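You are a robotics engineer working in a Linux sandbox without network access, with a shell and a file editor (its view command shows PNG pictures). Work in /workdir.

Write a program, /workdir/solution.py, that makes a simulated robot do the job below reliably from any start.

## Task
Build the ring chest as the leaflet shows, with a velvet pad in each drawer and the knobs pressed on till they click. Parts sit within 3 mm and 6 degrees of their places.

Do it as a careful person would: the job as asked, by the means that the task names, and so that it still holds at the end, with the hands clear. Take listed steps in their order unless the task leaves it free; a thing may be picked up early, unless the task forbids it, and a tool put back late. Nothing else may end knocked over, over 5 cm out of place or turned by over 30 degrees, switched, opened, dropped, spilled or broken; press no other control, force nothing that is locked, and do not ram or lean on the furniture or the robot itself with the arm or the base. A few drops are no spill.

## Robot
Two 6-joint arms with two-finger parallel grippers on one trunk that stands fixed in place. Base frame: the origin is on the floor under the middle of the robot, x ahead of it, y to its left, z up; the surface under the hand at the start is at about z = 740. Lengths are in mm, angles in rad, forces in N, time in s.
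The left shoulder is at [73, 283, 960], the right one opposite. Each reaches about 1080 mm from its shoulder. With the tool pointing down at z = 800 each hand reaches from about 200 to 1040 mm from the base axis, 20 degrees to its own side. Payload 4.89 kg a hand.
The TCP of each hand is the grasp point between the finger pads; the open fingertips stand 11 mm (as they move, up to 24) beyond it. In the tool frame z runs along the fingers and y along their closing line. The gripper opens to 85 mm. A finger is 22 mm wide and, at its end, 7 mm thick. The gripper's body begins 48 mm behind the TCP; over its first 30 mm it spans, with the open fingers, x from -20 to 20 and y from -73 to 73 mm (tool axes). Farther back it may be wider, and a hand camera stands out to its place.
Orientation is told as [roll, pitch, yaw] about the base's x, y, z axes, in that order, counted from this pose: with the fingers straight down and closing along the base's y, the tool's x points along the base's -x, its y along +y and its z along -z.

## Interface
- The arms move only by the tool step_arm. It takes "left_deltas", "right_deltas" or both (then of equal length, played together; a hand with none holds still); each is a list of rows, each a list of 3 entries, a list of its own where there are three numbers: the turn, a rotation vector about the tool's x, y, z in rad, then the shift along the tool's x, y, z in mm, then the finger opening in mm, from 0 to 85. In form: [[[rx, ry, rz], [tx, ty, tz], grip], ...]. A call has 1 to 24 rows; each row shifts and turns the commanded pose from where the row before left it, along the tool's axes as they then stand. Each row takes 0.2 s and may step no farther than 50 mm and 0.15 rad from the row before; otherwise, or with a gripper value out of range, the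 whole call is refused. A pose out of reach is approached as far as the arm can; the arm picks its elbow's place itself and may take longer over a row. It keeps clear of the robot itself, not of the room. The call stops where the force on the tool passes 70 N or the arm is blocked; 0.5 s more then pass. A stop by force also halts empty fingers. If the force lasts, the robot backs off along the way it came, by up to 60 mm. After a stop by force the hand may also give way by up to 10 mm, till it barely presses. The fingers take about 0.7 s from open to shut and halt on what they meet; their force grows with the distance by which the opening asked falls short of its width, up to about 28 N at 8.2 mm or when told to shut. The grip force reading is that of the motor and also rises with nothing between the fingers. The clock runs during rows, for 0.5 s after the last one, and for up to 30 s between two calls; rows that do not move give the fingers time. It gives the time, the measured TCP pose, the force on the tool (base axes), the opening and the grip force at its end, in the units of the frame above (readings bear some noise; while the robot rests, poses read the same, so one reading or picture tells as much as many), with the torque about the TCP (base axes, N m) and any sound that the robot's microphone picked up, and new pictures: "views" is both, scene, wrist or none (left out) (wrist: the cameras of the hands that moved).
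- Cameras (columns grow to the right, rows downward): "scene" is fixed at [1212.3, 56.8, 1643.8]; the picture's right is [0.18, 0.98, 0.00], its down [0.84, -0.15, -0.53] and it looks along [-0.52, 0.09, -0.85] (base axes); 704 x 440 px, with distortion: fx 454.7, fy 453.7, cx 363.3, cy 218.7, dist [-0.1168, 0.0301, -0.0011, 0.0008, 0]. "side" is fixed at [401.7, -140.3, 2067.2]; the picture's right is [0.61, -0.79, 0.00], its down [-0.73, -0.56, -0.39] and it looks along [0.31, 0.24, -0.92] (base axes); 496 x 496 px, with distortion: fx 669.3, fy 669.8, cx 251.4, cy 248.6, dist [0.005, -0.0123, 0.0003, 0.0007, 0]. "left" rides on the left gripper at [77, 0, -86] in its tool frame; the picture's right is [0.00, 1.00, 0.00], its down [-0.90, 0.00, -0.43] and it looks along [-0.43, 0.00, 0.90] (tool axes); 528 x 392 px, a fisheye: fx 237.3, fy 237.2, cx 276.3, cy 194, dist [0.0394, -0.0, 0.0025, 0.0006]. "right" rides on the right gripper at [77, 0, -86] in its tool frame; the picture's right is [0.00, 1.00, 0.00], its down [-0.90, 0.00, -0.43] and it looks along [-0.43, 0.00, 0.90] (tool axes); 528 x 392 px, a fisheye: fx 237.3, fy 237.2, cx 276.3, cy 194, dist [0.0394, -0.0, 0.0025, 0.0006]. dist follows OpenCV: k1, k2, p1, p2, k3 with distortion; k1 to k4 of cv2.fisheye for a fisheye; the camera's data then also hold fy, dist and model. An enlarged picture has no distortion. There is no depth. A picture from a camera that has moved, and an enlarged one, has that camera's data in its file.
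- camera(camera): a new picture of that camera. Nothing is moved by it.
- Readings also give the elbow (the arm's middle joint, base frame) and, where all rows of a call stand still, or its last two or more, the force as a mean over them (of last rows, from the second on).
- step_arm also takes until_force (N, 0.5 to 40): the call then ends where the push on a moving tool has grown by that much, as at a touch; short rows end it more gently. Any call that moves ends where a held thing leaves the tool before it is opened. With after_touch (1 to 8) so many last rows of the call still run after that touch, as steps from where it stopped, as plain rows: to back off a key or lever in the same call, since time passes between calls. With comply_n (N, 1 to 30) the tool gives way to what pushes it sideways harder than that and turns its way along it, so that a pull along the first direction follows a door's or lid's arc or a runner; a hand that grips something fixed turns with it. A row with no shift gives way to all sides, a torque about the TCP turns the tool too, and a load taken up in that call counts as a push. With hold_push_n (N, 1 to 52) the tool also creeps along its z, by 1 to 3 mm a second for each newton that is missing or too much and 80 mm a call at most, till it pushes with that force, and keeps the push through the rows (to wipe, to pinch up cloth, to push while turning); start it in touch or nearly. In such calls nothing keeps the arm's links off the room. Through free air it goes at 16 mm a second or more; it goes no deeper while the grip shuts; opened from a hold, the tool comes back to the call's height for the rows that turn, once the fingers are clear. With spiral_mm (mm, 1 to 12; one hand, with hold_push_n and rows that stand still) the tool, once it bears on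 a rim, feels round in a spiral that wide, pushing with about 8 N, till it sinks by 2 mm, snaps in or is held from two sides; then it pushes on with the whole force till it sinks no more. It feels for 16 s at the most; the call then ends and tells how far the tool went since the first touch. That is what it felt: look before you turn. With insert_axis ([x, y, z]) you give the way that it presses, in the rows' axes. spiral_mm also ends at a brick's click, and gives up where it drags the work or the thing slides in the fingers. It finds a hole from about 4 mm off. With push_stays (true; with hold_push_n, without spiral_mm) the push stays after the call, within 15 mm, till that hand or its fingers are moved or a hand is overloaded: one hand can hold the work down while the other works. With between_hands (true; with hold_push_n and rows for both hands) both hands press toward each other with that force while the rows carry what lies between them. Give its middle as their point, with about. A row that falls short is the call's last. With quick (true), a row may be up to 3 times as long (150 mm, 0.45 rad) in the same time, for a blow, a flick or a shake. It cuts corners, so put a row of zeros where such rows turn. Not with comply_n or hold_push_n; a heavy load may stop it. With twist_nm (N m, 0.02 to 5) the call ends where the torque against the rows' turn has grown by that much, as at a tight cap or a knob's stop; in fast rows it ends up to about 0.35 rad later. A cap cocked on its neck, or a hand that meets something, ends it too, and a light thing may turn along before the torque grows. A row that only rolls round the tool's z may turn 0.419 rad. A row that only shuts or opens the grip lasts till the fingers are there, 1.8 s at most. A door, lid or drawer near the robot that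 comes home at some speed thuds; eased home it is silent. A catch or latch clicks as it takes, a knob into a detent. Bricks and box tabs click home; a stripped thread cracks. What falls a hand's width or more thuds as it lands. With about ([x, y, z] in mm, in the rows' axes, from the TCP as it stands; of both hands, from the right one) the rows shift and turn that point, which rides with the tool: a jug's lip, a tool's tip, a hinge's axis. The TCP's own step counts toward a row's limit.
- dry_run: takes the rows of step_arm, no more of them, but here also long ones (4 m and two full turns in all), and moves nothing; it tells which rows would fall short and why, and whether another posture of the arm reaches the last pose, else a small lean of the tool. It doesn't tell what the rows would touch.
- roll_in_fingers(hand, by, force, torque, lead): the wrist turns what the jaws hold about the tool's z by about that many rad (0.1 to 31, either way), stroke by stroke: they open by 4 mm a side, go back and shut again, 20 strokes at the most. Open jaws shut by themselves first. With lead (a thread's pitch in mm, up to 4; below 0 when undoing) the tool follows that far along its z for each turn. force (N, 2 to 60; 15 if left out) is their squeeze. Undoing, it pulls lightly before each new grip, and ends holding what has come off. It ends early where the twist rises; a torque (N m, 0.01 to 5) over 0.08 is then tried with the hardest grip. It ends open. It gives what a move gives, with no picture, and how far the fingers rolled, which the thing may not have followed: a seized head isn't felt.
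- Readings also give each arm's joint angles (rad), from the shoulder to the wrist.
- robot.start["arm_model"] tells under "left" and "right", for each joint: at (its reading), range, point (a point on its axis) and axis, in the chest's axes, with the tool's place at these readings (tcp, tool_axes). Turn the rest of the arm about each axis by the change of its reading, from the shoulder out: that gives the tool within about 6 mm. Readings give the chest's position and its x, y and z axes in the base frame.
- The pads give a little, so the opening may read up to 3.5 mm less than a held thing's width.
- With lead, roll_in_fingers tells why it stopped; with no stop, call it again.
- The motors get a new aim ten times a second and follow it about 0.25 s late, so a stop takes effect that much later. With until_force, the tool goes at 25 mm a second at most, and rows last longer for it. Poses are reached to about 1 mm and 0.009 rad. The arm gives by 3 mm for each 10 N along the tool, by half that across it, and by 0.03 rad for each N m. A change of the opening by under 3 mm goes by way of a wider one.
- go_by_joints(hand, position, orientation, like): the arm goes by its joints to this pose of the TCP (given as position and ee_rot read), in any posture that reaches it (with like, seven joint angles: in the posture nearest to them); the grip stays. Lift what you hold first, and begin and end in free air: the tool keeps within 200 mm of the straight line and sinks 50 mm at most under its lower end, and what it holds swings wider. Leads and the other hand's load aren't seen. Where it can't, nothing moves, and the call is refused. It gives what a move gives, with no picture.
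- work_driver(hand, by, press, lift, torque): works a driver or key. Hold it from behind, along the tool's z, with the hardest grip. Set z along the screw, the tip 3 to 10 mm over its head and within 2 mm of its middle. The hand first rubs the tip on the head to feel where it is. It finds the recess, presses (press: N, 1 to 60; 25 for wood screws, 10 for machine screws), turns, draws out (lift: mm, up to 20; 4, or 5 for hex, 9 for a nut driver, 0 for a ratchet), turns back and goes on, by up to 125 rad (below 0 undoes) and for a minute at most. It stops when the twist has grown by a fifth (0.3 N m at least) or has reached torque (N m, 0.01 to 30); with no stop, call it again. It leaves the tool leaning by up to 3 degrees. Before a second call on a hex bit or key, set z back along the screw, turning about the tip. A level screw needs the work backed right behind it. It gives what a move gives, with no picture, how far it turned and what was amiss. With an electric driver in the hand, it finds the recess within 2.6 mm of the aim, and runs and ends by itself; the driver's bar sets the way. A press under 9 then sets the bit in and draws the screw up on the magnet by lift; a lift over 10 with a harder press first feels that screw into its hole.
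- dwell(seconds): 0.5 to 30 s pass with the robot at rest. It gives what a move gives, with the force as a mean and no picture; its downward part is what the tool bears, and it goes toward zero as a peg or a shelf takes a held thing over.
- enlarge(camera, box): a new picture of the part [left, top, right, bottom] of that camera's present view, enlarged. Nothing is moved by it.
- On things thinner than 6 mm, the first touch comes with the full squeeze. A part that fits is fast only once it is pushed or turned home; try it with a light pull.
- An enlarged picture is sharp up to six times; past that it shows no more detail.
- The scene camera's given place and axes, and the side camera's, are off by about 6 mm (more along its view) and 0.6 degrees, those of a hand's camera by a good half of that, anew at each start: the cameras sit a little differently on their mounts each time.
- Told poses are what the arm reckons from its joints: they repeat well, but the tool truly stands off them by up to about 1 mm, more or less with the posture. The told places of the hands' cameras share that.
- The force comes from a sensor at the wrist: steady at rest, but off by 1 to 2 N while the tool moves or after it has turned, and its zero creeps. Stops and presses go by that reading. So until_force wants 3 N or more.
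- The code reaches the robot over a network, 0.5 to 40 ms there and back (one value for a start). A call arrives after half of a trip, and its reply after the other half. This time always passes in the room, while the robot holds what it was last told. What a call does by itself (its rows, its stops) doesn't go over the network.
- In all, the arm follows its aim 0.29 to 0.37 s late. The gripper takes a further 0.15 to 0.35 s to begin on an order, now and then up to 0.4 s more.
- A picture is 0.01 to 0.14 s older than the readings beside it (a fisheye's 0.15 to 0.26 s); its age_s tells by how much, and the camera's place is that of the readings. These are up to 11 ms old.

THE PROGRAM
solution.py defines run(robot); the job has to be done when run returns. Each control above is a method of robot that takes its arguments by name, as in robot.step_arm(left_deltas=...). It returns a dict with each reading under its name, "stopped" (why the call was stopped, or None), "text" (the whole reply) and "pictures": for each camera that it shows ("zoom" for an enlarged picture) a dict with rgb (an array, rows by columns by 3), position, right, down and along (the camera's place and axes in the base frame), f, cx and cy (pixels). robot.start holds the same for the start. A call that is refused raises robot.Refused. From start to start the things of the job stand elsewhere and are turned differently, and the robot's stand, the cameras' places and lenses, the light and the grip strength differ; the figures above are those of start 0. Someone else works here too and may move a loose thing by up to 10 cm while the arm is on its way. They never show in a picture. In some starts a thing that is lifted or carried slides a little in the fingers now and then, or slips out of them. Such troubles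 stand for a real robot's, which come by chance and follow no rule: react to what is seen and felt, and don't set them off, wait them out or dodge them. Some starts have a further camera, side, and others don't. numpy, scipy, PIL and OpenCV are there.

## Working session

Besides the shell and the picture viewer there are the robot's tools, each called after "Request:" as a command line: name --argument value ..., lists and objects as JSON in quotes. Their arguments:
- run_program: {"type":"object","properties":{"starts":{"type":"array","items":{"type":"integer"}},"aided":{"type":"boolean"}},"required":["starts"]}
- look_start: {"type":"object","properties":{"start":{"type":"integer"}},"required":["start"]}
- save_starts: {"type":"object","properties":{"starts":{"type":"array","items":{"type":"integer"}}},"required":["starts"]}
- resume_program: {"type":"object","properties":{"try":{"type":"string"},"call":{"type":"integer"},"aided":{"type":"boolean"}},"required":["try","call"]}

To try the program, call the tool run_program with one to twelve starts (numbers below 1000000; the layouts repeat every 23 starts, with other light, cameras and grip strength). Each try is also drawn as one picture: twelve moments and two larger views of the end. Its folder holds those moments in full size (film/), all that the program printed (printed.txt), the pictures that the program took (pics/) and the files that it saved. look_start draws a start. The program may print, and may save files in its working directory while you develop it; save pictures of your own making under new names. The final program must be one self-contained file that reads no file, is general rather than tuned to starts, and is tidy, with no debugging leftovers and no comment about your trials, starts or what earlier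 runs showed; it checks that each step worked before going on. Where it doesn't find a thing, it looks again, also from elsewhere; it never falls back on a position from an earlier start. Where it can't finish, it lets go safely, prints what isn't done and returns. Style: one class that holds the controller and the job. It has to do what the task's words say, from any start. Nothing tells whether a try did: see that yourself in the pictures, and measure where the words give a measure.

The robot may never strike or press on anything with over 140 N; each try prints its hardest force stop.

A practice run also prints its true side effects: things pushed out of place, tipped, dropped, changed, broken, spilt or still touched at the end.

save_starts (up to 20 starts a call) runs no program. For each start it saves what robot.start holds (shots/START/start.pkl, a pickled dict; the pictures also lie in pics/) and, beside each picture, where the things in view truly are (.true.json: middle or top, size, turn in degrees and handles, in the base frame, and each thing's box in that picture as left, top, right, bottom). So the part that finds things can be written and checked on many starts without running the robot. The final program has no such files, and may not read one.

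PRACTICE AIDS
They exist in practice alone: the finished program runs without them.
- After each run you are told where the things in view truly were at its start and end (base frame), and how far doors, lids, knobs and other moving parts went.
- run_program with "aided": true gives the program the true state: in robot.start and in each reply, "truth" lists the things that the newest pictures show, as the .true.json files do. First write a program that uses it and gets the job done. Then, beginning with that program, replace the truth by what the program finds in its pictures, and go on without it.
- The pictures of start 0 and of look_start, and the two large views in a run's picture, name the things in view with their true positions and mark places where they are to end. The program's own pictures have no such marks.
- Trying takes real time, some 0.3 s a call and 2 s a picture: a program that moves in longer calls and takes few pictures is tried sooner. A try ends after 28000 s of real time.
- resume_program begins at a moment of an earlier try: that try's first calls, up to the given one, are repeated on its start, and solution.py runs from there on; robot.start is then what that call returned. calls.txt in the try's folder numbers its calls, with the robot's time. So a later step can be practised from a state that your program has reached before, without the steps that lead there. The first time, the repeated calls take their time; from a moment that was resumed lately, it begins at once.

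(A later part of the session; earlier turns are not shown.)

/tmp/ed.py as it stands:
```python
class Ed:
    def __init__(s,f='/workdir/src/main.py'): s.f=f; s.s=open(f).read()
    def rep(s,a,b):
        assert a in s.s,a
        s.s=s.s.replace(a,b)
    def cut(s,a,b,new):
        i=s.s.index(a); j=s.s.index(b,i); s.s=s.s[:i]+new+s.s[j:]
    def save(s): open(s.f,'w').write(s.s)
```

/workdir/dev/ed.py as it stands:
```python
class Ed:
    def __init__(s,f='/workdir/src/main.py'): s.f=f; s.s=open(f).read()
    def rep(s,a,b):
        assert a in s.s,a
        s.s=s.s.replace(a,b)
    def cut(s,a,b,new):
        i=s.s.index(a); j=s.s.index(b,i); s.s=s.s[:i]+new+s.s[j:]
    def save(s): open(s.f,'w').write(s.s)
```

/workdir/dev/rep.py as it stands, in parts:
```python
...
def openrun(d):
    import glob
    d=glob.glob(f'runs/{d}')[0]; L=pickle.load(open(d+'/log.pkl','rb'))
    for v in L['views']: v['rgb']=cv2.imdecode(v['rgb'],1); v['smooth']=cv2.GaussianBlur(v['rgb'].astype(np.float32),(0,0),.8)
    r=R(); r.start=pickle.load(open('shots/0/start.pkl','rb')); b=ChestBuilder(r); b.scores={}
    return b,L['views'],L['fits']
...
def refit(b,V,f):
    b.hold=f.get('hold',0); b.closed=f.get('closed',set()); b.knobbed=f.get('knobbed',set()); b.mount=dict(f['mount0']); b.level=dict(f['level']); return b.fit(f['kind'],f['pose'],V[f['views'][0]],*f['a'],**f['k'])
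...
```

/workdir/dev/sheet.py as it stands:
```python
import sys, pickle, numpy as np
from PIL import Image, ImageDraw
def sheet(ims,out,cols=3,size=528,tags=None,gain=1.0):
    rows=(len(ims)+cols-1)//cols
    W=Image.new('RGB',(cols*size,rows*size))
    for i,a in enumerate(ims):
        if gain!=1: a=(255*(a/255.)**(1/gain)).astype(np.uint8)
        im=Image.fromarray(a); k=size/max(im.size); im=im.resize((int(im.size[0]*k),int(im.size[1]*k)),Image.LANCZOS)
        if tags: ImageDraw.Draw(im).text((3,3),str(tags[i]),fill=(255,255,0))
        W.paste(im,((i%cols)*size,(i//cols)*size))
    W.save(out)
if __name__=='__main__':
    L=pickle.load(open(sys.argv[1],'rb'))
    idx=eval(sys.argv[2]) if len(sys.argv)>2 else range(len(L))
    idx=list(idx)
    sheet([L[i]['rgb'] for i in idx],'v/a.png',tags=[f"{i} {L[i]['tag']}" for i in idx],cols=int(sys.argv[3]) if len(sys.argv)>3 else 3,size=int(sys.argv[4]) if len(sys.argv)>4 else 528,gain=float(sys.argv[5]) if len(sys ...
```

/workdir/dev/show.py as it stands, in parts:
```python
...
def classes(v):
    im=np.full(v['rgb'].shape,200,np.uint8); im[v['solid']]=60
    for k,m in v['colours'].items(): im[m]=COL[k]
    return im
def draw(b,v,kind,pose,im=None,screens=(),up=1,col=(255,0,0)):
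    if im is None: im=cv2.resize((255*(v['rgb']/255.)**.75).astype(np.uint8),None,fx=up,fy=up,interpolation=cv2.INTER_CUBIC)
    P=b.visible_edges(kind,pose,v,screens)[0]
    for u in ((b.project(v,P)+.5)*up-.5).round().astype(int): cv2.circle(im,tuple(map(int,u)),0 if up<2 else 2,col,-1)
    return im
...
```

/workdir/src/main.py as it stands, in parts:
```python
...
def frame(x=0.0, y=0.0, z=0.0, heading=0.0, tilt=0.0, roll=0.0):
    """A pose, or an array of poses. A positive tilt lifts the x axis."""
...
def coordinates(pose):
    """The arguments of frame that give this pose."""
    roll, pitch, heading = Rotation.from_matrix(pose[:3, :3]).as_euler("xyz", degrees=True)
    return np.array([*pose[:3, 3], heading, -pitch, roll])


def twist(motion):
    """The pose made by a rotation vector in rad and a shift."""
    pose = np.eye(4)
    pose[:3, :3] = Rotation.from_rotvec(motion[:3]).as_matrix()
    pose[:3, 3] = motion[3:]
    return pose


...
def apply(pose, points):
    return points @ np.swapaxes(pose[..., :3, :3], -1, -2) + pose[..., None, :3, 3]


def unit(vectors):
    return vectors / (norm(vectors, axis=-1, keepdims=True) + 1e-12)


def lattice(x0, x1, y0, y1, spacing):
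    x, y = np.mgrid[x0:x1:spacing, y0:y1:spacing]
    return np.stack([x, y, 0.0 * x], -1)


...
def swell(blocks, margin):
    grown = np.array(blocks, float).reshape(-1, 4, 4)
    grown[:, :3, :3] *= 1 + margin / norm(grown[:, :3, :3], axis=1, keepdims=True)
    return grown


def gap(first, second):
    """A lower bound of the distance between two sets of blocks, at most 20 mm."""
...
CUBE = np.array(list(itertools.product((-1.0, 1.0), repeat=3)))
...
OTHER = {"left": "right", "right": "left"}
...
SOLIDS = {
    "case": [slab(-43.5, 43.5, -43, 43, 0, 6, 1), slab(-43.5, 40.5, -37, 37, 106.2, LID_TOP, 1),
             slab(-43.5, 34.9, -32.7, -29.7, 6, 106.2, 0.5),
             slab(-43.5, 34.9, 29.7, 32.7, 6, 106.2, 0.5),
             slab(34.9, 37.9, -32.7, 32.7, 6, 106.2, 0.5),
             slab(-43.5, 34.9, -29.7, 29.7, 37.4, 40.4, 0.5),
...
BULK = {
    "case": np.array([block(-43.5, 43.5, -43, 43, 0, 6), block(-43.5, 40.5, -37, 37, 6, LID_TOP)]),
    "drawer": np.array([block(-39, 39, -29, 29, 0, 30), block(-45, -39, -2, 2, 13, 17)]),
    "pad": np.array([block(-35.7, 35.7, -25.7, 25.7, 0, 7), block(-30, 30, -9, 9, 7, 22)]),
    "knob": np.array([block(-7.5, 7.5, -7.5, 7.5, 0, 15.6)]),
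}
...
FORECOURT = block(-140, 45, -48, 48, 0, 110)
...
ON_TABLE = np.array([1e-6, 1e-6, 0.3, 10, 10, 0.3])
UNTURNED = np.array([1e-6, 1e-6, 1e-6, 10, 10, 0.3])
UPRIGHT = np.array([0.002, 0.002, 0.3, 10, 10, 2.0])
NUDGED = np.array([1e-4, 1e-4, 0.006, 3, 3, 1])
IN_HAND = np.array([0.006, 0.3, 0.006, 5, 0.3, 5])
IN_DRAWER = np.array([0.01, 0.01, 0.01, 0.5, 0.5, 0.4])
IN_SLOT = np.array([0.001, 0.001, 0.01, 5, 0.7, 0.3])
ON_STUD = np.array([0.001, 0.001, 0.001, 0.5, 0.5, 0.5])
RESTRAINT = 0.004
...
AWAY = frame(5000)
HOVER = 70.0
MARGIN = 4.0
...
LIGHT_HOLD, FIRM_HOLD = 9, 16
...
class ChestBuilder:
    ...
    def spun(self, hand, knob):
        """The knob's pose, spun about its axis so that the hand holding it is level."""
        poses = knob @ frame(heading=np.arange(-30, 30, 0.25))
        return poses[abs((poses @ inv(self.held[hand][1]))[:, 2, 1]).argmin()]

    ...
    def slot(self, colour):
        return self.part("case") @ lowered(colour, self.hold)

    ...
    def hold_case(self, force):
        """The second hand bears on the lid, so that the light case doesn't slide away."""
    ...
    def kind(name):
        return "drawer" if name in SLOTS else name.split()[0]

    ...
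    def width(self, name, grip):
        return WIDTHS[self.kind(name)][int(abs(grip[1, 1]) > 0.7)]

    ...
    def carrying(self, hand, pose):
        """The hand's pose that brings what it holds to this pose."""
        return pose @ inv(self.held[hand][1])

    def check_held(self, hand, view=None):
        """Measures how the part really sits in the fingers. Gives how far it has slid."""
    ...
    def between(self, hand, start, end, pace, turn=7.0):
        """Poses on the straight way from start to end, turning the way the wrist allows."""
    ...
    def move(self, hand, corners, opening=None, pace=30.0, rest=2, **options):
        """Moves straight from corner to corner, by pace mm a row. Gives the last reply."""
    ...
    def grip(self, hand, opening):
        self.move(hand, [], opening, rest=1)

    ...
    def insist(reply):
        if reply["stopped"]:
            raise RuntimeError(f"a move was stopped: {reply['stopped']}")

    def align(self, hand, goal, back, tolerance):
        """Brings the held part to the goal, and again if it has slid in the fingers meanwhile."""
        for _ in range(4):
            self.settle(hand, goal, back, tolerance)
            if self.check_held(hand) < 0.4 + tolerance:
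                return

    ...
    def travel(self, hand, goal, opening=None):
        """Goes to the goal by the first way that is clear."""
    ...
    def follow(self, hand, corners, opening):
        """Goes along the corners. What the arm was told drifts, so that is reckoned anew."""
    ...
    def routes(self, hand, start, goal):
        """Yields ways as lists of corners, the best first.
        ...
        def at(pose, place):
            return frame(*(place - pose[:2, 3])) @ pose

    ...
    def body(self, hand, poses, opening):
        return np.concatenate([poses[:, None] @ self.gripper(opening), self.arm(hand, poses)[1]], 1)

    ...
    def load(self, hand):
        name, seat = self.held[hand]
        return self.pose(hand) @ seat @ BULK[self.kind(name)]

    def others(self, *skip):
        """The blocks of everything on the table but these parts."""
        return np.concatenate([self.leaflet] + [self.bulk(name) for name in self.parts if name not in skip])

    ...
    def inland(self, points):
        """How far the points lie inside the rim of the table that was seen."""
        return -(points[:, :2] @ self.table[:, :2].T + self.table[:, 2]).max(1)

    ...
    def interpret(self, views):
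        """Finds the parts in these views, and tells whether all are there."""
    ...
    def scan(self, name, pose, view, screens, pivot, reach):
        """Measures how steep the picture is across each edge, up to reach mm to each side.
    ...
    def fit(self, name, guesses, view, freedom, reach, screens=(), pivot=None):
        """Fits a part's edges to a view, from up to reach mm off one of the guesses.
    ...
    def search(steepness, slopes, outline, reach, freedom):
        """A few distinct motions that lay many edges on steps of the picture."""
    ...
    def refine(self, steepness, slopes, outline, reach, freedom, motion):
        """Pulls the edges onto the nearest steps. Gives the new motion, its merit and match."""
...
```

```bash
cd /workdir && python3 dev/ins.py '020*' | cut -c1-200; cat dev/ins.py; cat dev/show.py dev/surv.py; OMP_NUM_THREADS=1 python3 dev/rep.py '020_start28' 58 59 60 62
```

```text
-- runs/020_start2
gr fit25 0.97  7.23 -1.26 -0.00 | fit26 0.75 | 2 -0.80 -0.13 -0.02  0.02  0.20  0.12 | FAIL 1
gr fit28 1.00  8.24  0.03 -0.00 | fit29 0.63 | 4 -0.32  0.10  0.26  0.05  0.20 -0.11 | FAIL 5
gr fit31 0.94 -1.71 -2.28 -0.26 | fit32 0.64 | 2 -0.23  0.18  0.14  0.03  0.07  0.19 | FAIL 5
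gr fit34 1.00  8.47  0.16 -0.00 | fit35 0.67 | 1 -1.71 -0.12 -0.15 -0.03  0.23 -0.14 | FAIL 3
gr fit37 0.97  8.38  0.68 -0.00 | fit38 0.67 | 2 -0.36  0.17  0.09  0.10  0.19 -0.10 | FAIL 2
gr fit40 0.88  2.12  0.34 -0.00 | fit41 0.69 | 1 -0.40 -0.03 -0.04 -0.01  0.29  0.39 | FAIL 2
-- runs/020_start27
gr fit21 0.93  7.07 -1.24 -0.00 | fit22 0.77 | 2 -0.72 -0.24  0.01  0.05  0.11 -0.17 | FAIL 6
gr fit24 1.00  3.49  0.39 -0.00 | fit25 0.78 | 1 -0.08 -0.16 -0.26  0.05  0.01  0.08 | FAIL 2
gr fit27 1.00  2.03  1.06 -0.00 | fit28 0.77 | 7  0.24  0.40  0.25  0.01  0.01 -0.03 | FAIL 1
gr fit30 1.00  4.60  0.89 -0.00 | fit31 0.78 | 2 -0.98  0.13  0.24  0.05  0.02  0.11 | ok
cr fit49 0.88  0.02 -0.13 -0.09 | fit50 0.78 | 2 -0.02 -0.03 -0.04  0.03 -0.04 -0.12 | FAIL 5
cr fit52 0.81  1.45  0.26 -0.34 | fit53 0.79 | 1 -1.28  0.12  0.32  0.07 -0.04 -0.12 | ok
pi fit71 0.96  0.42  0.32 -0.14 | fit72 0.80 | 2 -0.32  0.16  0.05 -0.09 -0.11  0.19 | ok
-- runs/020_start28
gr fit23 0.94 -0.13  0.13  0.19 | fit24 0.84 | 1 -0.26 -0.20 -0.12 -0.21  0.16  0.06 | ok
cr fit40 0.78 -0.25  0.05 -0.04 | fit41 0.86 | 4  0.15  0.20 -0.22 -0.02 -0.01  0.24 | ok
pi fit59 1.00  0.14 -0.18  0.15 | fit60 0.88 | 4 -0.14  0.05  0.15 -0.15 -0.08 -0.16 | FAIL 4
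pi fit62 1.00  2.16 -0.19  0.18 | fit63 0.87 | 7 -0.19 -0.19  0.16 -0.08 -0.17 -0.13 | FAIL 2
pi fit65 0.99  0.40 -0.18  0.26 | fit66 0.87 | 4 -0.58  0.19  0.33 -0.12 -0.06 -0.09 | FAIL 4
pi fit68 0.99  1.14 -0.42 -0.14 | fit69 0.87 | 6  0.09  0.35 -0.14  0.04  0.06 -0.02 | FAIL 4
pi fit71 1.00 -0.07  0.27  0.08 | fit72 0.85 | 3  0.22 -0.04 -0.19 -0.15 -0.06 -0.16 | FAIL 3
pi fit74 0.99  0.41 -0.22  0.23 | fit75 0.84 | 3 -0.58 -0.23  0.20 -0.21 -0.17  0.06 | FAIL 4
pi fit80 1.00 -0.14 -0.18  0.18 | fit81 0.87 | 3  0.07  0.03 -0.08 -0.09 -0.01 -0.05 | ok
-- runs/020_start29
gr fit21 1.00 -0.59  0.01  0.19 | fit22 0.78 | 3  0.23 -0.18 -0.14  0.05 -0.21 -0.05 | FAIL 4
gr fit24 1.00  1.66  0.27 -0.27 | fit25 0.78 | 3  0.01 -0.22 -0.00 -0.16  0.03  0.07 | ok
cr fit41 1.00  0.00 -0.16  0.07 | fit42 0.80 | 1 -0.57  0.03  0.27 -0.08 -0.01 -0.19 | ok
pi fit60 0.98 -0.73  0.17 -0.08 | fit61 0.79 | 3 -0.25 -0.11  0.09  0.03  0.02  0.01 | ok
-- runs/020_start3
gr fit21 1.00 -0.15 -0.17  0.02 | fit22 0.75 | 4  0.50  0.06  0.21  0.18  0.07  0.24 | ok
cr fit63 0.95  0.05  0.13  0.19 | fit64 0.79 | 1 -0.16 -0.12  0.12  0.12 -0.14  0.14 | ok
pi fit82 0.95  0.04  0.22  0.17 | fit83 0.76 | 5  0.24 -0.19  0.17  0.07  0.02  0.02 | ok
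-- runs/020_start30
gr fit23 1.00 -0.19 -0.16  0.02 | fit24 0.75 | 5  0.27  0.44  0.11 -0.13 -0.13 -0.06 | ok
cr fit39 1.00  0.66 -0.31 -0.13 | fit40 0.79 | 2 -0.27  0.21 -0.09  0.11  0.10 -0.08 | FAIL 6
cr fit42 0.99 -0.08  0.29  0.02 | fit43 0.79 | 3  0.05  0.10  0.07 -0.20 -0.14 -0.02 | ok
pi fit62 0.85  0.17  0.40 -0.18 | fit63 0.79 | 1 -0.43 -0.10  0.02 -0.05  0.12 -0.12 | ok
-- runs/020_start32
gr fit21 1.00  0.61  0.47 -0.26 | fit22 0.78 | 1  0.29 -0.10 -0.13 -0.08 -0.18 -0.10 | ok
cr fit37 1.00  0.45 -0.09 -0.25 | fit38 0.79 | 3  0.31  0.05 -0.04 -0.04 -0.18  0.06 | ok
pi fit55 1.00  0.32 -0.23 -0.54 | fit56 0.79 | 5 -0.16 -0.22  0.15 -0.07  0.06 -0.18 | ok
-- runs/020_start34
gr fit23 1.00  4.91 -1.48 -0.00 | fit24 0.72 | 5  0.19  0.19 -0.27 -0.06  0.17  0.04 | FAIL 6
gr fit26 1.00  3.75  1.35  0.00 | fit27 0.71 | 4  0.11 -0.08  0.08 -0.17  0.01 -0.20 | FAIL 15
gr fit29 1.00  4.92 -1.60 -0.00 | fit30 0.72 | 2 -1.64  0.13  0.19 -0.08 -0.18 -0.21 | FAIL 1
gr fit32 1.00 -0.53  4.01 -0.40 | fit33 0.74 | 3  0.10  0.15  0.05 -0.12  0.12 -0.04 | ok
cr fit48 1.00  0.57 -0.54 -0.31 | fit49 0.79 | 1 -0.34  0.05  0.31 -0.06  0.03  0.07 | ok
pi fit67 0.85  0.47 -0.29 -0.04 | fit68 0.79 | 3 -0.80 -0.11  0.22  0.05  0.05 -0.22 | ok
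-- runs/020_start35
gr fit21 1.00  0.23  0.15 -0.38 | fit22 0.74 | 3 -0.11  0.04  0.17  0.20 -0.08 -0.15 | ok
cr fit41 1.00  0.09 -0.23 -0.29 | fit42 0.79 | 1  0.18  0.12  0.02  0.11  0.17  0.21 | ok
pi fit60 0.98 -0.04 -0.24 -0.34 | fit61 0.78 | 4  0.08 -0.15  0.07  0.02  0.24  0.02 | ok
-- runs/020_start36
gr fit21 1.00  0.09  0.33 -0.13 | fit22 0.76 | 1  0.61 -0.07  0.03 -0.14 -0.11 -0.07 | ok
cr fit38 0.97  8.59 -1.00 -0.00 | fit39 0.68 | 1  0.31  0.09  0.03  0.12  0.08  0.34 | FAIL 44
pi fit57 0.95  0.09  0.06 -0.33 | fit59 0.87 | 4  0.06 -0.21  0.18 -0.30  0.01 -0.21 | ok
-- runs/020_start37
gr fit23 1.00  0.14 -0.28 -0.26 | fit24 0.76 | 3  0.43 -0.02  0.11 -0.11  0.03  0.12 | ok
cr fit45 0.85  0.27 -0.16  0.03 | fit46 0.78 | 2 -0.11 -0.15  0.06  0.01  0.21 -0.13 | ok
pi fit63 0.86  0.40  0.05 -0.11 | fit64 0.78 | 3 -0.23 -0.03  0.29 -0.01 -0.20 -0.14 | ok
-- runs/020_start38
gr fit23 1.00  0.01  0.08  0.36 | fit24 0.76 | 2  0.69  0.23 -0.00 -0.11 -0.09  0.10 | ok
cr fit39 0.89  1.74 -0.61 -0.01 | fit40 0.74 | 2 -0.41  0.15  0.22  0.21 -0.05  0.04 | FAIL 3
cr fit42 0.85  7.34 -1.29 -0.00 | fit43 0.73 | 3 -0.04  0.05 -0.03 -0.01 -0.00  0.19 | FAIL 19
cr fit45 0.89 -7.28  0.34  0.35 | fit46 0.72 | 2 -0.06 -0.19 -0.12 -0.06  0.32  0.01 | ok
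pi fit65 0.78 -0.35 -0.27  0.53 | fit66 0.74 | 1 -0.19  0.06  0.15  0.06 -0.12  0.08 | FAIL 4
pi fit68 0.84  0.40  0.07  0.49 | fit69 0.76 | 3  0.18 -0.31  0.01 -0.10  0.02  0.09 | ok
import re,sys,glob
for d in sorted(sum([glob.glob('runs/'+a) for a in sys.argv[1:]],[])):
    L=open(d+'/printed.txt').read().split('\n'); print('--',d); on=False
    for l in L:
        if '=====' in l:
            on='drawer in the case' in l; col=l.split()[4]; case=dr=st=None
        if not on: continue
        f=lambda s:' '.join('%5.2f'%float(x) for x in re.findall(r'-?\d+\.\d*',s))
        m=re.search(r'(fit\d+) case \[\d+\] match (\S+) d (.*)',l)
        if m: case=m[1]+' '+m[2]+' '+f(m[3].split(']')[0])
        m=re.search(r'(fit\d+) drawer \[\d+\] match (\S+) d (.*)',l)
        if m: dr=m[1]+' '+m[2]
        m=re.search(r'settled (\d+) (.*)',l)
        if m: st=m[1]+' '+f(m[2])
        m=re.search(r'touch \w+ short \[(.*?)\] F (\[.*?\]) (\w+)',l)
        if m and st:
            s=[float(x) for x in m[1].split()]; print(col[:2],case,'|',dr,'|',st,'|','FAIL %.0f'%(47-sum(x*x for x in s)**.5) if m[3]=='True' else 'ok'); st=None
import sys; sys.path[:0]=['src','dev']
from surv import *
from sheet import sheet
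COL=dict(case=(0,0,255),green=(0,200,0),cream=(255,255,150),pink=(255,120,160),pad=(120,0,120),knob=(255,160,0))
def classes(v):
    im=np.full(v['rgb'].shape,200,np.uint8); im[v['solid']]=60
    for k,m in v['colours'].items(): im[m]=COL[k]
    return im
def draw(b,v,kind,pose,im=None,screens=(),up=1,col=(255,0,0)):
    if im is None: im=cv2.resize((255*(v['rgb']/255.)**.75).astype(np.uint8),None,fx=up,fy=up,interpolation=cv2.INTER_CUBIC)
    P=b.visible_edges(kind,pose,v,screens)[0]
    for u in ((b.project(v,P)+.5)*up-.5).round().astype(int): cv2.circle(im,tuple(map(int,u)),0 if up<2 else 2,col,-1)
    return im
if __name__=='__main__':
  ims=[]
  for a in sys.argv[1:]:
    run,s,idx=a.split(':'); b,views=load(int(s),run); b.interpret(views,dict(case=1,green=1,cream=1,pink=1,pad=3,knob=3))
    for i in idx:
        v=views[int(i)]; im=v['rgb'].copy()
        for n,p in b.parts.items(): draw(b,v,b.kind(n),p,im)
        ims+=[im,classes(v)]
  sheet(ims,'v/a.png',4,450)
import sys,pickle,time; sys.path[:0]=['src','dev']
from main import *
from col import truth
np.set_printoptions(precision=1,suppress=True,linewidth=160)
class R:
    Refused=ValueError
def load(s,run='010'):
    r=R(); r.start=pickle.load(open(f'shots/{s}/start.pkl','rb')); b=ChestBuilder(r); b.scores={}
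    views=[]
    for p in pickle.load(open(f'runs/{run}_start{s}/log.pkl','rb')):
        b.reading.update(p['state']); h=p['cam']; pose=b.pose(h)
        views.append(dict(p,hand=h,pose=pose,screens=swell(pose@b.gripper(85)[:-1],1.5)))
    return b,views
if __name__=='__main__':
  for s,run in [(s,'010') for s in (7,*range(12,23))]+[(s,'009') for s in range(12)]:
    b,views=load(s,run); t=time.time()
    b.interpret(views); o=f'{s} {time.time()-t:.1f}s n={len(b.parts)} '
    T=truth(s)
    for n,p in b.parts.items():
        c=coordinates(p); t=min((t for t in T if b.kind(n) in t['name'].split()[-1]),key=lambda t:norm(c[:2]-t['centre'][:2]))
        e=c[:2]-t['centre'][:2]; a=(c[3]-t['yaw']-90+180)%360-180
        if b.kind(n)=='pad': a=(a+90)%180-90
        o+=f"{n[0]}:{b.scores[n]:.2f},{norm(e):.0f}"+(f",{a:.0f} " if n[0]!='k' else ' ')
    L=b.leaflet[0]; print(o, apply(L,np.array([[-1,0,-1.]]))[0], round(np.degrees(np.arctan2(L[1,0],L[0,0]))))
```

View /workdir/v/a.png

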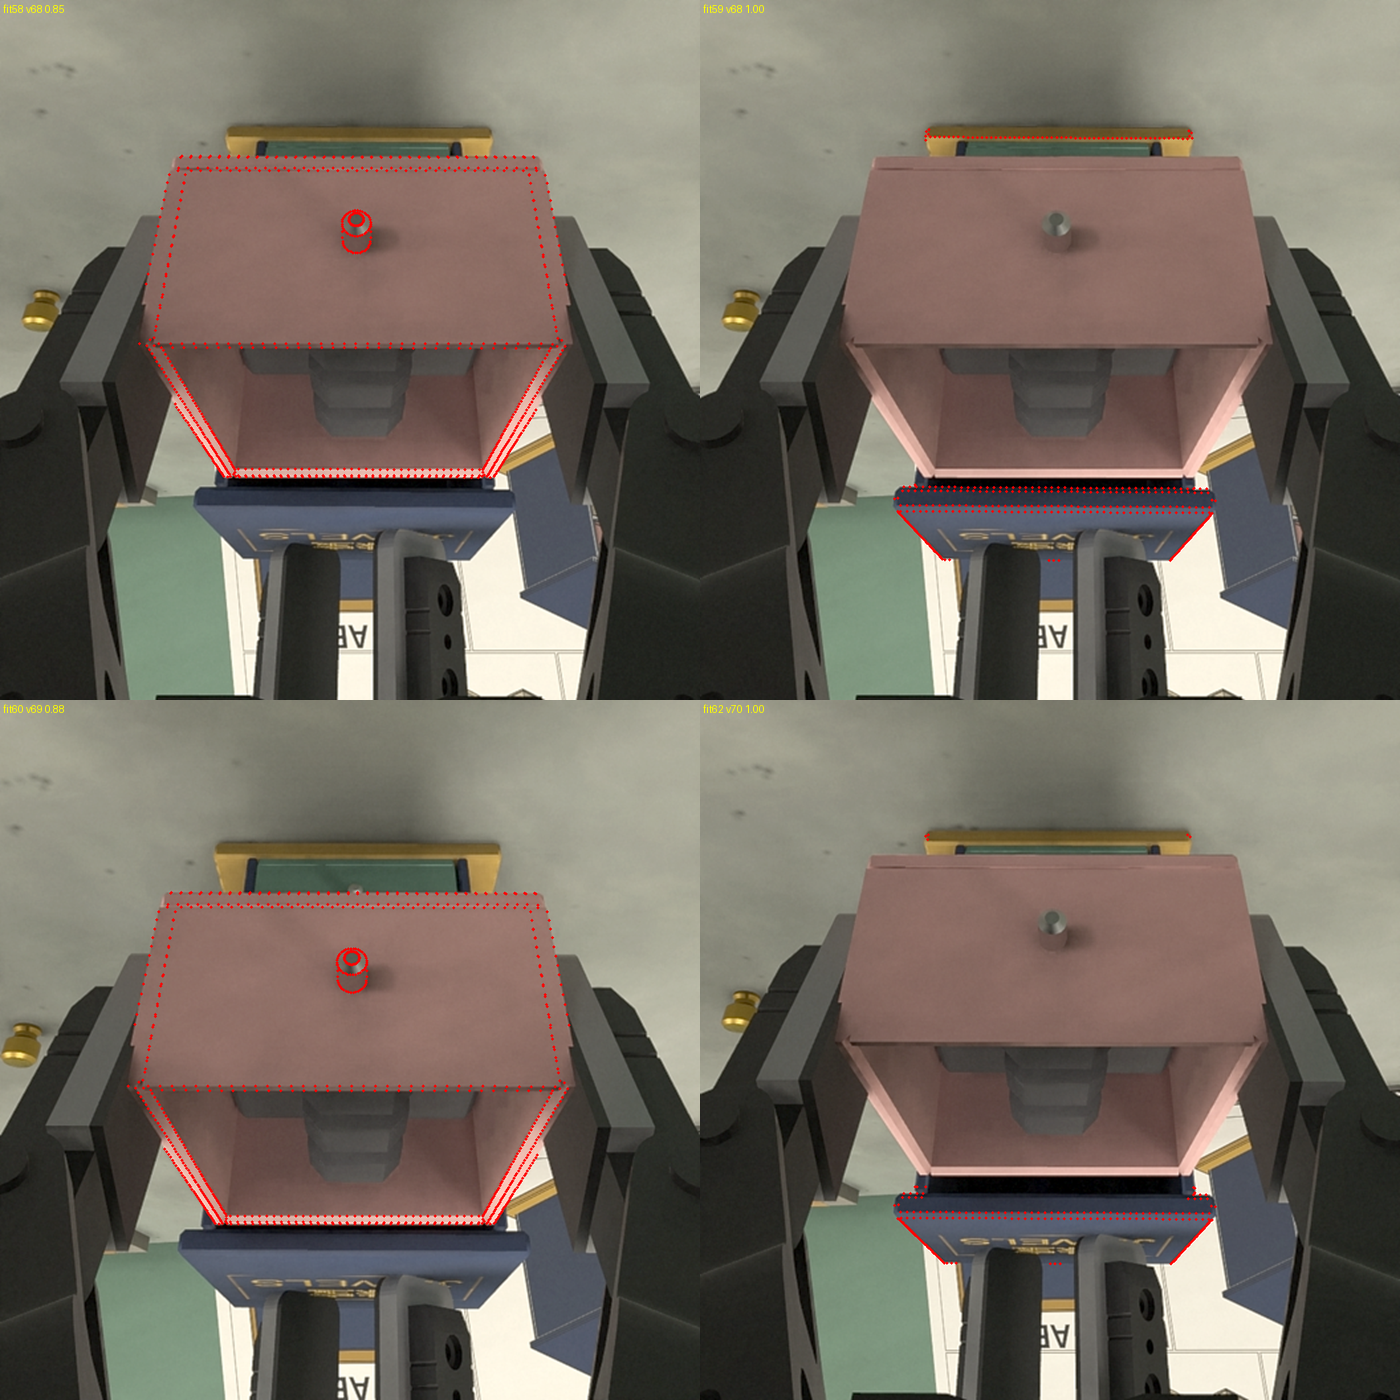

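```bash
cd /workdir && python3 - <<'E'
import sys; sys.path.insert(0,'dev')
from ed import Ed
e=Ed()
e.cut("        fits = [(-1.0, guesses[0], 0.0)]","    @staticmethod\n    def search",'''        fits = []
        for guess in guesses:
            axes = guess if pivot is None else pivot
            with contextlib.suppress(LookupError):
                for motion in self.search(*self.scan(name, guess, view, screens, axes, reach), freedom):
                    for span in (0.45 * reach ** 0.5, 0.5, 0.4, 0.3, 0.3):
                        pose = axes @ twist(motion) @ inv(axes) @ guess
                        edges = self.scan(name, pose, view, screens, axes, span)
                        motion, votes, match = self.refine(*edges, freedom, motion)
                    fits.append((axes @ twist(motion) @ inv(axes) @ guess, match, votes, motion / freedom))
        most = max((len(votes) for _, _, votes, _ in fits), default=1)
        return max(fits, key=lambda fit: fit[2].sum() / most - RESTRAINT * fit[3] @ fit[3],
                   default=(guesses[0], 0.0))[:2]

''')
e.rep('''Gives the new motion, its merit and match."""''','''Gives the motion, each edge's vote and the match."""''')
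e.cut("        merit = np.average(hits, weights","    @staticmethod\n    def peaks",'''        match = np.mean(((weights > 0.1) & (abs(offsets) < reach))[outline])
        return motion + change, (hits - 0.4) * (0.5 + outline), match

''')
e.save()
E
cat > dev/regress.py <<'E'
"""regress.py RUNGLOB FILTER : refits logged fits, prints those that changed"""
import sys,glob,os; sys.path[:0]=['src','dev']
from rep import *
from multiprocessing import Pool
def tag(f):
    fr=f['a'][0]
    for n in 'LOOSE ON_TABLE UNTURNED UPRIGHT NUDGED IN_HAND IN_DRAWER IN_SLOT ON_STUD'.split():
        if np.allclose(fr,globals()[n]): return n
    return 'SLOT4' if np.allclose(fr,IN_SLOT/4) else 'KNOBHAND'
def one(d):
    b,V,F=openrun(os.path.basename(d)); out=[]; n=0
    for i,f in enumerate(F):
        if 'kind' not in f: continue
        k=b.kind(f['kind']); t=tag(f)
        if not eval(sys.argv[2]): continue
        o=refit(b,V,f); n+=1; g=np.reshape(f['pose'],(-1,4,4))[0]; P=np.vstack(SOLIDS[k])
        if norm(apply(o[0],P)-apply(f['out'][0],P),axis=1).max()>float(sys.argv[3]):
            out.append(f"{d[5:]} fit{i} {f['kind']} {t} old {f['out'][1]:.2f} {(inv(g)@f['out'][0])[:3,3]} new {o[1]:.2f} {(inv(g)@o[0])[:3,3]}")
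    return out,n
if __name__=='__main__':
    R_=Pool(2).map(one,sorted(glob.glob('runs/'+sys.argv[1])),1)
    print('\n'.join(sum((r[0] for r in R_),[]))); print(sum(r[1] for r in R_),'fits')
E
time OMP_NUM_THREADS=1 python3 dev/regress.py '020*' "t=='NUDGED'" 0.6
```

```text
020_start2 fit25 case NUDGED old 0.97 [ 7.23 -1.26 -0.  ] new 1.00 [-0.11  0.09 -0.08]
020_start2 fit28 case NUDGED old 1.00 [ 8.24  0.03 -0.  ] new 0.94 [-1.56  2.02  2.07]
020_start27 fit21 case NUDGED old 0.93 [ 7.07 -1.24 -0.  ] new 1.00 [-0.58 -0.06  0.01]
020_start27 fit30 case NUDGED old 1.00 [ 4.6   0.89 -0.  ] new 0.97 [ 0.34  0.32 -0.09]
020_start34 fit23 case NUDGED old 1.00 [ 4.91 -1.48 -0.  ] new 1.00 [-0.16 -0.64  0.17]
020_start34 fit29 case NUDGED old 1.00 [ 4.92 -1.6  -0.  ] new 0.86 [-2.9  -0.18 -0.35]
020_start36 fit38 case NUDGED old 0.97 [ 8.59 -1.   -0.  ] new 0.93 [ 0.14  0.35 -0.16]
020_start37 fit23 case NUDGED old 1.00 [ 0.14 -0.28 -0.26] new 1.00 [ 0.32 -0.29  1.88]
020_start38 fit39 case NUDGED old 0.89 [ 1.74 -0.61 -0.01] new 0.97 [ 0.91 -0.47  0.23]
020_start38 fit42 case NUDGED old 0.85 [ 7.34 -1.29 -0.  ] new 0.95 [-0.12  0.16 -0.04]
95 fits
real	1m31.725s
user	2m44.619s
sys	0m2.115s
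```

```bash
cd /workdir && cat > dev/resurvey.py <<'E'
"""resurvey.py RUN FITINDEX|view0 : re-interprets a logged survey and draws it"""
import sys; sys.path[:0]=['src','dev']
from rep import *
def redo(b,V,f):
    b.mount=dict(f['mount']); b.level=dict(f['level']); b.shelved=set(f['shelved']); b.knobbed=set(f['knobbed']); b.closed=set(f['shelved']); b.hold=0
    views=[dict(V[i]) for i in f['survey']]; ok=b.interpret(views); return views,ok
if __name__=='__main__':
    b,V,F=openrun(sys.argv[1]); f=[f for f in F if 'survey' in f and f['survey'][0]==int(sys.argv[2])][-1]
    views,ok=redo(b,V,f); ims=[]
    print(ok,{n:(coordinates(p)[[0,1,3]].round(),round(float(b.scores[n]),2)) for n,p in b.parts.items()},b.filled)
    for i in sys.argv[3]:
        v=views[int(i)]; im=v['rgb'].copy()
        for n,p in b.parts.items(): draw(b,v,b.kind(n),p,im)
        ims+=[im,classes(v)]
    sheet(ims,'v/a.png',2 if len(ims)<5 else 4,800 if len(ims)<3 else 500)
E
OMP_NUM_THREADS=1 python3 dev/resurvey.py 020_start37 46 1
```

```text
True {'case': (array([801., 140., -30.]), 0.88), 'cream': (array([763., 505., -82.]), 0.56), 'pink': (array([942., 428.,  10.]), 0.99), 'pad 0': (array([ 737., -169.,  -52.]), 0.95), 'knob 0': (array([780., 245.,  -0.]), 0.97), 'knob 1': (array([860., 226.,   0.]), 0.96), 'knob 2': (array([744.,  -1.,  -0.]), 0.89)} {'green', 'cream'}
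```

View /workdir/v/a.png

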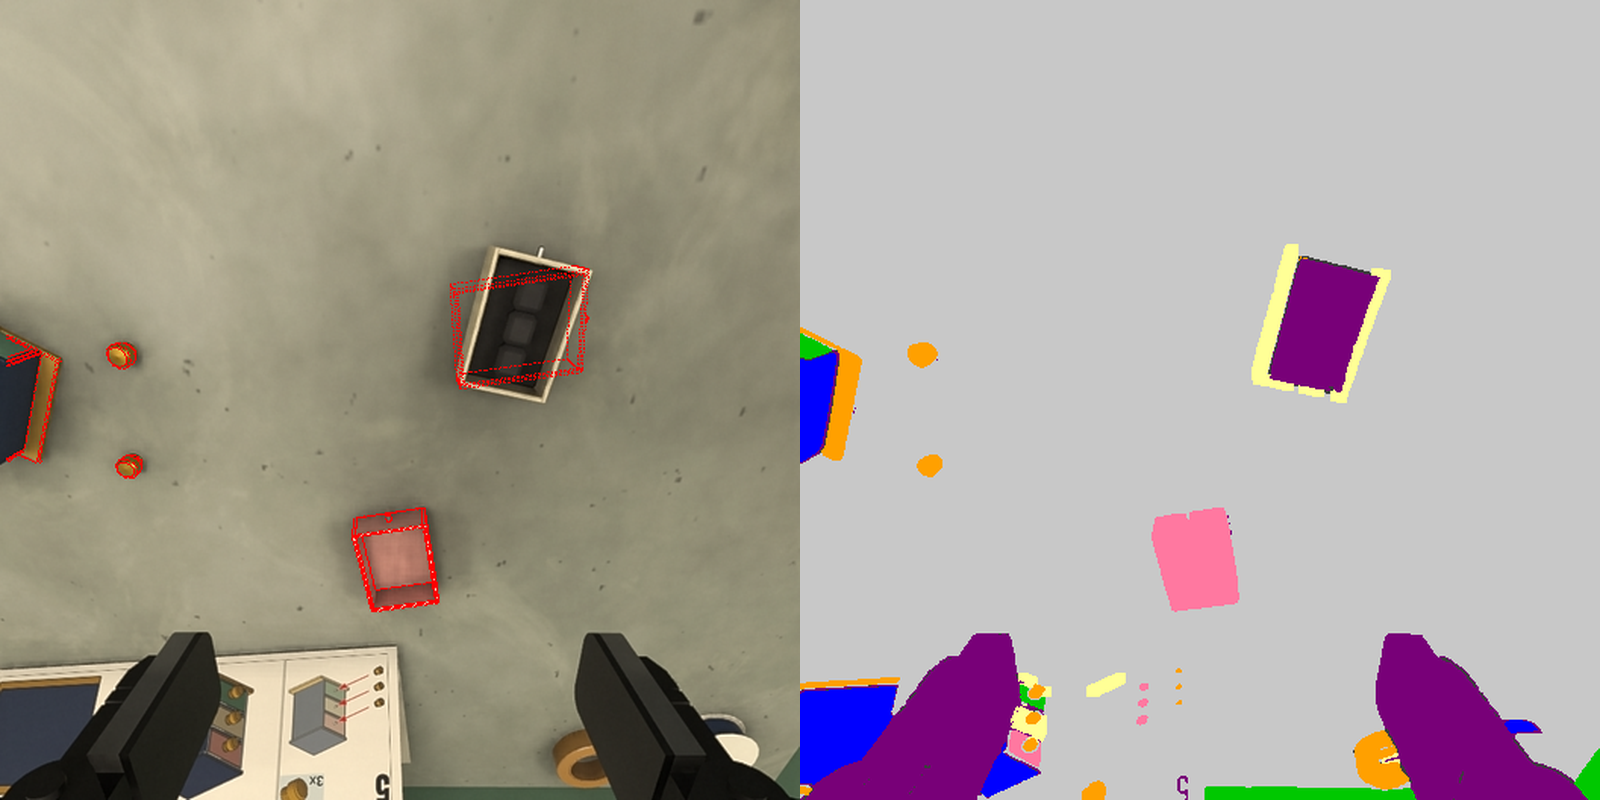

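```bash
cd /workdir && python3 - <<'E'
import sys; sys.path.insert(0,'dev')
from ed import Ed
e=Ed()
# --- imports
e.rep('''from scipy.spatial import ConvexHull
''','''from scipy.sparse.csgraph import dijkstra
from scipy.spatial import ConvexHull, KDTree
''')
# --- gaps
e.cut("def gap(first, second):","    first, second = np.reshape(first",'''def gaps(first, second):
    """For each of the first blocks, a lower bound of its distance to the second, at most 20 mm."""
''')
e.rep('''    return free.max(1).min(initial=20.0)
''','''    least = np.full(len(first), 20.0)
    np.minimum.at(least, i, free.max(1))
    return least


def underside(blocks):
    """The height of each block's lowest corner."""
    return blocks[..., 2, 3] - abs(blocks[..., 2, :3]).sum(-1)
''')
e.rep('''gap(self.body(hand, poses, 30), self.body(self.worker, press, 15)) >= 20''','''gaps(self.body(hand, poses, 30), self.body(self.worker, press, 15)).min() >= 20''')
e.rep('''gap(case @ FORECOURT, self.others("case")) < margin''','''gaps(case @ FORECOURT, self.others("case")).min() < margin''')
e.rep('''gap(spot @ BULK[self.kind(name)], others) >= 20''','''gaps(spot @ BULK[self.kind(name)], others).min() >= 20''')
e.cut("    def is_clear(self","    def inland(",'''    def clearance(self, hand, poses, opening, skip=(), stretch=806.0, travelling=False):
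        """For each pose of the hand, the room around it in mm: below 0 if it can't be there.

        When travelling, its load and the other arm count too.
        """
        reached = self.arm(hand, poses, stretch)[0] < 1
        room = np.full(len(poses), -1.0)
        if reached.any():
            blocks, things = self.body(hand, poses[reached], opening), self.others(*skip)
            if travelling:
                arm = swell(self.body(OTHER[hand], self.aim[OTHER[hand]][None], 30), 10)
                things = np.concatenate([things, arm])
                if hand in self.held:
                    blocks = np.concatenate([blocks, self.load(hand, poses[reached, None])], 1)
            free = gaps(blocks, things).reshape(len(blocks), -1)
            room[reached] = np.where(underside(blocks) > self.level[hand], free, -1).min(1)
        return room

    def is_clear(self, hand, poses, opening, margin=MARGIN, **options):
        return self.clearance(hand, poses, opening, **options).min() >= margin

''')
e.rep('''self.is_clear(self.worker, poses, 58, ["case"], margin, stretch=800 - margin)''','''self.is_clear(self.worker, poses, 58, margin, skip=["case"], stretch=800 - margin)''')
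e.rep('''    def load(self, hand):
        name, seat = self.held[hand]
        return self.pose(hand) @ seat @ BULK[self.kind(name)]
''','''    def load(self, hand, poses=None):
        """The blocks of what the hand holds, where it is or at these poses."""
        name, seat = self.held[hand]
        return (self.pose(hand) if poses is None else poses) @ seat @ BULK[self.kind(name)]
''')
e.rep('''fall = apply(self.load(hand), CUBE)[..., 2].min() - self.level[hand]''','''fall = underside(self.load(hand)).min() - self.level[hand]''')
e.rep('''    def spots(self, spacing):
        grid = lattice(500, 1050, -600, 600, spacing)[..., :2].reshape(-1, 2)
        return grid[self.inland(grid) > 55]''','''    def spots(self, spacing, border=55):
        grid = lattice(500, 1050, -600, 600, spacing)[..., :2].reshape(-1, 2)
        return grid[self.inland(grid) > border]''')
# --- moving
e.rep('''            poses += [start] * bool(poses) + list(self.between(hand, start, end, pace))''','''            poses += list(self.between(hand, start, end, pace))''')
e.rep("[swing, lead, aim], pace=5","[swing, swing, lead, lead, aim], pace=5")
e.cut("    def travel(self","    def follow(",'''    def travel(self, hand, goal, opening=None):
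        """Goes to the goal by the first way that is clear, after rising out of a tight place."""
        def room(poses):
            widths = {self.reading[hand + "_gripper_width"], opening} - {None}
            return np.min([self.clearance(hand, poses, width, travelling=True) for width in widths], 0)

        rises = frame(z=np.arange(0, 130, 5)) @ self.aim[hand]
        start = rises[np.argmax(room(rises) >= 2.5)]
        if start[2, 3] > self.aim[hand][2, 3]:
            self.insist(self.move(hand, [start], pace=5, until_force=8))
        for margin in (12, 5):
            for corners in self.routes(hand, start, goal, margin):
                poses = np.concatenate([self.between(hand, a, b, 10) for a, b in zip([start] + corners, corners)])
                from_ends = norm(poses[:, None, :3, 3] - [start[:3, 3], goal[:3, 3]], axis=2).min(1)
                if (room(poses) >= np.where(from_ends > 3 * margin, margin, 2.5)).all():
                    self.follow(hand, corners, opening)
                    return
        raise RuntimeError(f"there is no clear way for the {hand} hand")

''')
e.cut("    def routes(self","    # ------------------------------------------------------------------ room",'''    def routes(self, hand, start, goal, margin):
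        """Yields ways as lists of corners, the best first. The hand halts at a repeated one."""
        if hand not in self.held or norm(goal[:2, 3] - start[:2, 3]) < 40:
            yield [goal]
        if hand in self.held:
            yield from self.low_routes(hand, start, goal, margin)
        for rise, pull in itertools.product((20, 32, 60, 100, 150, 210, 280), (0, 70, 150)):
            height = min(start[2, 3], goal[2, 3]) + rise
            corners = []
            for pose in (start, goal):
                inward = unit(self.base[hand][:2] - pose[:2, 3])
                corners += [frame(*pull * inward, max(height - pose[2, 3], 0)) @ pose] * 2
            yield corners + [goal]

    def low_routes(self, hand, start, goal, margin):
        """Yields ways on which a load would not fall far, nor off the table.

        It goes as it stood from node to node of a grid, and is turned near its goal.
        """
        def place(pose):
            blocks = self.load(hand, pose)
            return np.r_[blocks[0, :2, 3], underside(blocks).min() - self.level[hand]]

        def risk(places):
            return 1 + places[:, 2] / 12 + 3 * (self.inland(places) < 70)

        here, there = place(start), place(goal)
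        spots = np.vstack([here[:2], there[:2], self.spots(20, 25)])
        nodes = np.array([here] + [(*spot, z) for z in (8, 22, 36, 64, 92, 120) for spot in spots])
        room = self.clearance(hand, frame(*(nodes - here).T) @ start,
                              self.reading[hand + "_gripper_width"], travelling=True)
        room[0] = 20
        free = room >= np.where(norm(nodes - here, axis=1) > 3 * margin, margin + 2, 2.5)
        nodes, rate = nodes[free], (risk(nodes) + (20 - room) / 5)[free]
        links = KDTree(nodes).sparse_distance_matrix(KDTree(nodes), 46, output_type="coo_matrix")
        links.data = (links.data + 1) * (rate[links.row] + rate[links.col]) / 2
        cost, before = dijkstra(links, indices=0, return_predecessors=True)
        lifts = np.maximum(nodes[:, 2] - there[2], 0)
        cost += 1.5 * norm(nodes - there, axis=1) * (risk(nodes) + risk(there[None]))
        for last in np.argsort(cost)[:min(np.isfinite(cost).sum(), 250)]:
            path = [last]
            while path[0]:
                path.insert(0, before[path[0]])
            corners = list(frame(*(nodes[path] - here).T) @ start)
            turned = frame(*(nodes[last] - there)[:2], lifts[last]) @ goal
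            yield corners[1:] + [corners[-1], turned, turned, frame(z=lifts[last]) @ goal, goal]

''')
# --- insertion
e.rep("NUDGED = np.array([1e-4, 1e-4, 0.006, 3, 3, 1])","NUDGED = np.array([1e-4, 1e-4, 0.006, 3, 2, 0.4])")
e.rep('''        self.travel(hand, self.carrying(hand, self.slot(colour) @ frame(-92, 0, 1)))
        self.hold_case(LIGHT_HOLD)
''','''        stand = self.carrying(hand, self.slot(colour) @ frame(-94, 0, -1.5))
        self.travel(hand, stand)
        self.hold_case(LIGHT_HOLD)
''')
e.rep('''            self.move(hand, [frame(*-57 * inward) @ ahead], pace=8, rest=3)
''','''            self.move(hand, [frame(*-54 * inward) @ ahead, stand], pace=8, rest=3)
''')
# --- gentle knob
e.rep('''# How much narrower they are told to close. The case would be dented by their full force.
SQUEEZE = {"case": 5, "drawer": 10, "pad": 10, "knob": 10}''','''# How much narrower they are told to close. Their full force would dent the case, and could
# squeeze a round knob out at speed.
SQUEEZE = {"case": 5, "drawer": 10, "pad": 10, "knob": 3.4}''')
e.rep('''            self.check_held(hand)
            self.align(hand, self.spun(''','''            self.grip(hand, 5)
            self.check_held(hand)
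            self.align(hand, self.spun(''')
e.rep('''        felt = self.reading[hand + "_gripper_width"]
        if not -3.5 < felt - width < 2:
            self.grip(hand, width + 11)
            self.move(hand, [self.aim[hand] @ frame(z=HOVER)])
            raise RuntimeError(f"the fingers closed to {felt:.0f} mm on the {name}")
''','''        if not self.feels(hand, width):
            self.grip(hand, width + 11)
            self.move(hand, [self.aim[hand] @ frame(z=HOVER)])
            raise RuntimeError(f"the fingers didn't close on the {name}")
''')
e.rep('''    def put_down(self, hand, pose):''','''    def feels(self, hand, width):
        """Whether the fingers have halted on something of this width."""
        least = max(width - 3.5, self.opening[hand] + 1.5)
        return least < self.reading[hand + "_gripper_width"] < width + 2

    def put_down(self, hand, pose):''')
e.rep('''        if hand in self.held:
            name = self.held[hand][0]
            if reply[hand + "_gripper_width"] < self.width(*self.held[hand]) - 3.5:
                del self.held[hand]
                raise RuntimeError(f"the {name} slipped out of the fingers")
''','''        if hand in self.held and not self.feels(hand, self.width(*self.held[hand])):
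            raise RuntimeError(f"the {self.held.pop(hand)[0]} slipped out of the fingers")
''')
# --- survey
e.rep('''        evidence, own = np.pad(np.float32(evidence), 300), np.pad(np.uint8(own), 300)
        _, _, patches, centres = cv2.connectedComponentsWithStats(own)
''','''        evidence, own = np.pad(np.float32(evidence), 300), np.pad(np.uint8(own), 300)
        within = cv2.morphologyEx(own, cv2.MORPH_CLOSE, np.ones((75, 75))) & (evidence > 0)
        _, _, patches, centres = cv2.connectedComponentsWithStats(within if mixed else own)
''')
e.rep("window[shape > 0].mean() / 0.3","window[shape > 0].mean() / 0.2")
e.save()
E
grep -n "gap(" src/main.py; cat > dev/regsurvey.py <<'E'
import sys,glob,os; sys.path[:0]=['src','dev']
from resurvey import *
from multiprocessing import Pool
def one(d):
    b,V,F=openrun(os.path.basename(d)); out=[]; low=[]
    S=[f for f in F if 'survey' in f and len(f['shelved'])<3][:int(sys.argv[2])]
    for f in S:
        b.scores={}; views,ok=redo(b,V,f); low.append(min(b.scores.values(),default=0))
        for n,p in f['parts'].items():
            k=b.kind(n); c=[q for m,q in b.parts.items() if (m==n or k in('pad','knob') and b.kind(m)==k)]
            q=min(c,key=lambda q:norm(q[:3,3]-p[:3,3]),default=AWAY); a=(coordinates(q)[3]-coordinates(p)[3]+90)%180-90 if k!='case' else (coordinates(q)[3]-coordinates(p)[3]+180)%360-180
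            if norm(q[:3,3]-p[:3,3])>4 or abs(a)>4 and k!='knob': out.append(f"{d} v{f['survey'][0]} {n} {coordinates(p)[[0,1,3]]} -> {coordinates(q)[[0,1,3]]} {b.scores.get(n)}")
        if len(b.parts)!=len(f['parts']): out.append(f"{d} v{f['survey'][0]} count {list(b.parts)}")
    return out+[d+' '+' '.join('%.2f'%x for x in low)]
if __name__=='__main__': print('\n'.join(sum(Pool(2).map(one,sorted(glob.glob('runs/'+sys.argv[1])),1),[])))
E
time OMP_NUM_THREADS=1 python3 dev/regsurvey.py '020*' 9
```

```text
runs/020_start2 0.63 0.66 0.66 0.47 0.84 0.86 0.84 0.84 0.83
runs/020_start27 0.68 0.69 0.69 0.82 0.82 0.81 0.76 0.72
runs/020_start28 v0 case [863.9   71.2  108.43] -> [860.19  76.63 109.72] 0.9286465104333165
runs/020_start28 0.68 0.68 0.68 0.68 0.83 0.81 0.79 0.84 0.82
runs/020_start29 0.83 0.86 0.86 0.89 0.83 0.90 0.91
runs/020_start3 v43 pad 0 [733.73 450.78  -2.67] -> [952.03 -61.75   2.18] 0.943736732006073
runs/020_start3 v54 pad 0 [734.05 451.73  -2.87] -> [952.16 -61.84   2.29] 0.9233193397521973
runs/020_start3 0.86 0.87 0.86 0.87 0.86 0.84 0.84 0.83 0.83
runs/020_start30 0.78 0.80 0.83 0.82 0.85 0.82 0.84 0.84
runs/020_start32 0.73 0.72 0.71 0.85 0.85 0.89 0.84
runs/020_start34 0.86 0.86 0.86 0.86 0.84 0.81 0.90 0.88
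runs/020_start35 0.79 0.80 0.80 0.79 0.78 0.79 0.74 0.90 0.90
runs/020_start36 0.84 0.85 0.84 0.85 0.86 0.86 0.86
runs/020_start37 v46 cream [762.62 504.61 -82.33] -> [761.87 505.44 -11.47] 0.8729202697907005
runs/020_start37 v52 cream [762.66 504.39 -81.99] -> [761.88 505.23 -11.34] 0.8347339793928247
runs/020_start37 0.76 0.80 0.76 0.78 0.88 0.87 0.83 0.83 0.87
runs/020_start38 0.82 0.83 0.81 0.82 0.81 0.84 0.85 0.83
real	2m56.153s
user	5m40.791s
sys	0m5.239s
```

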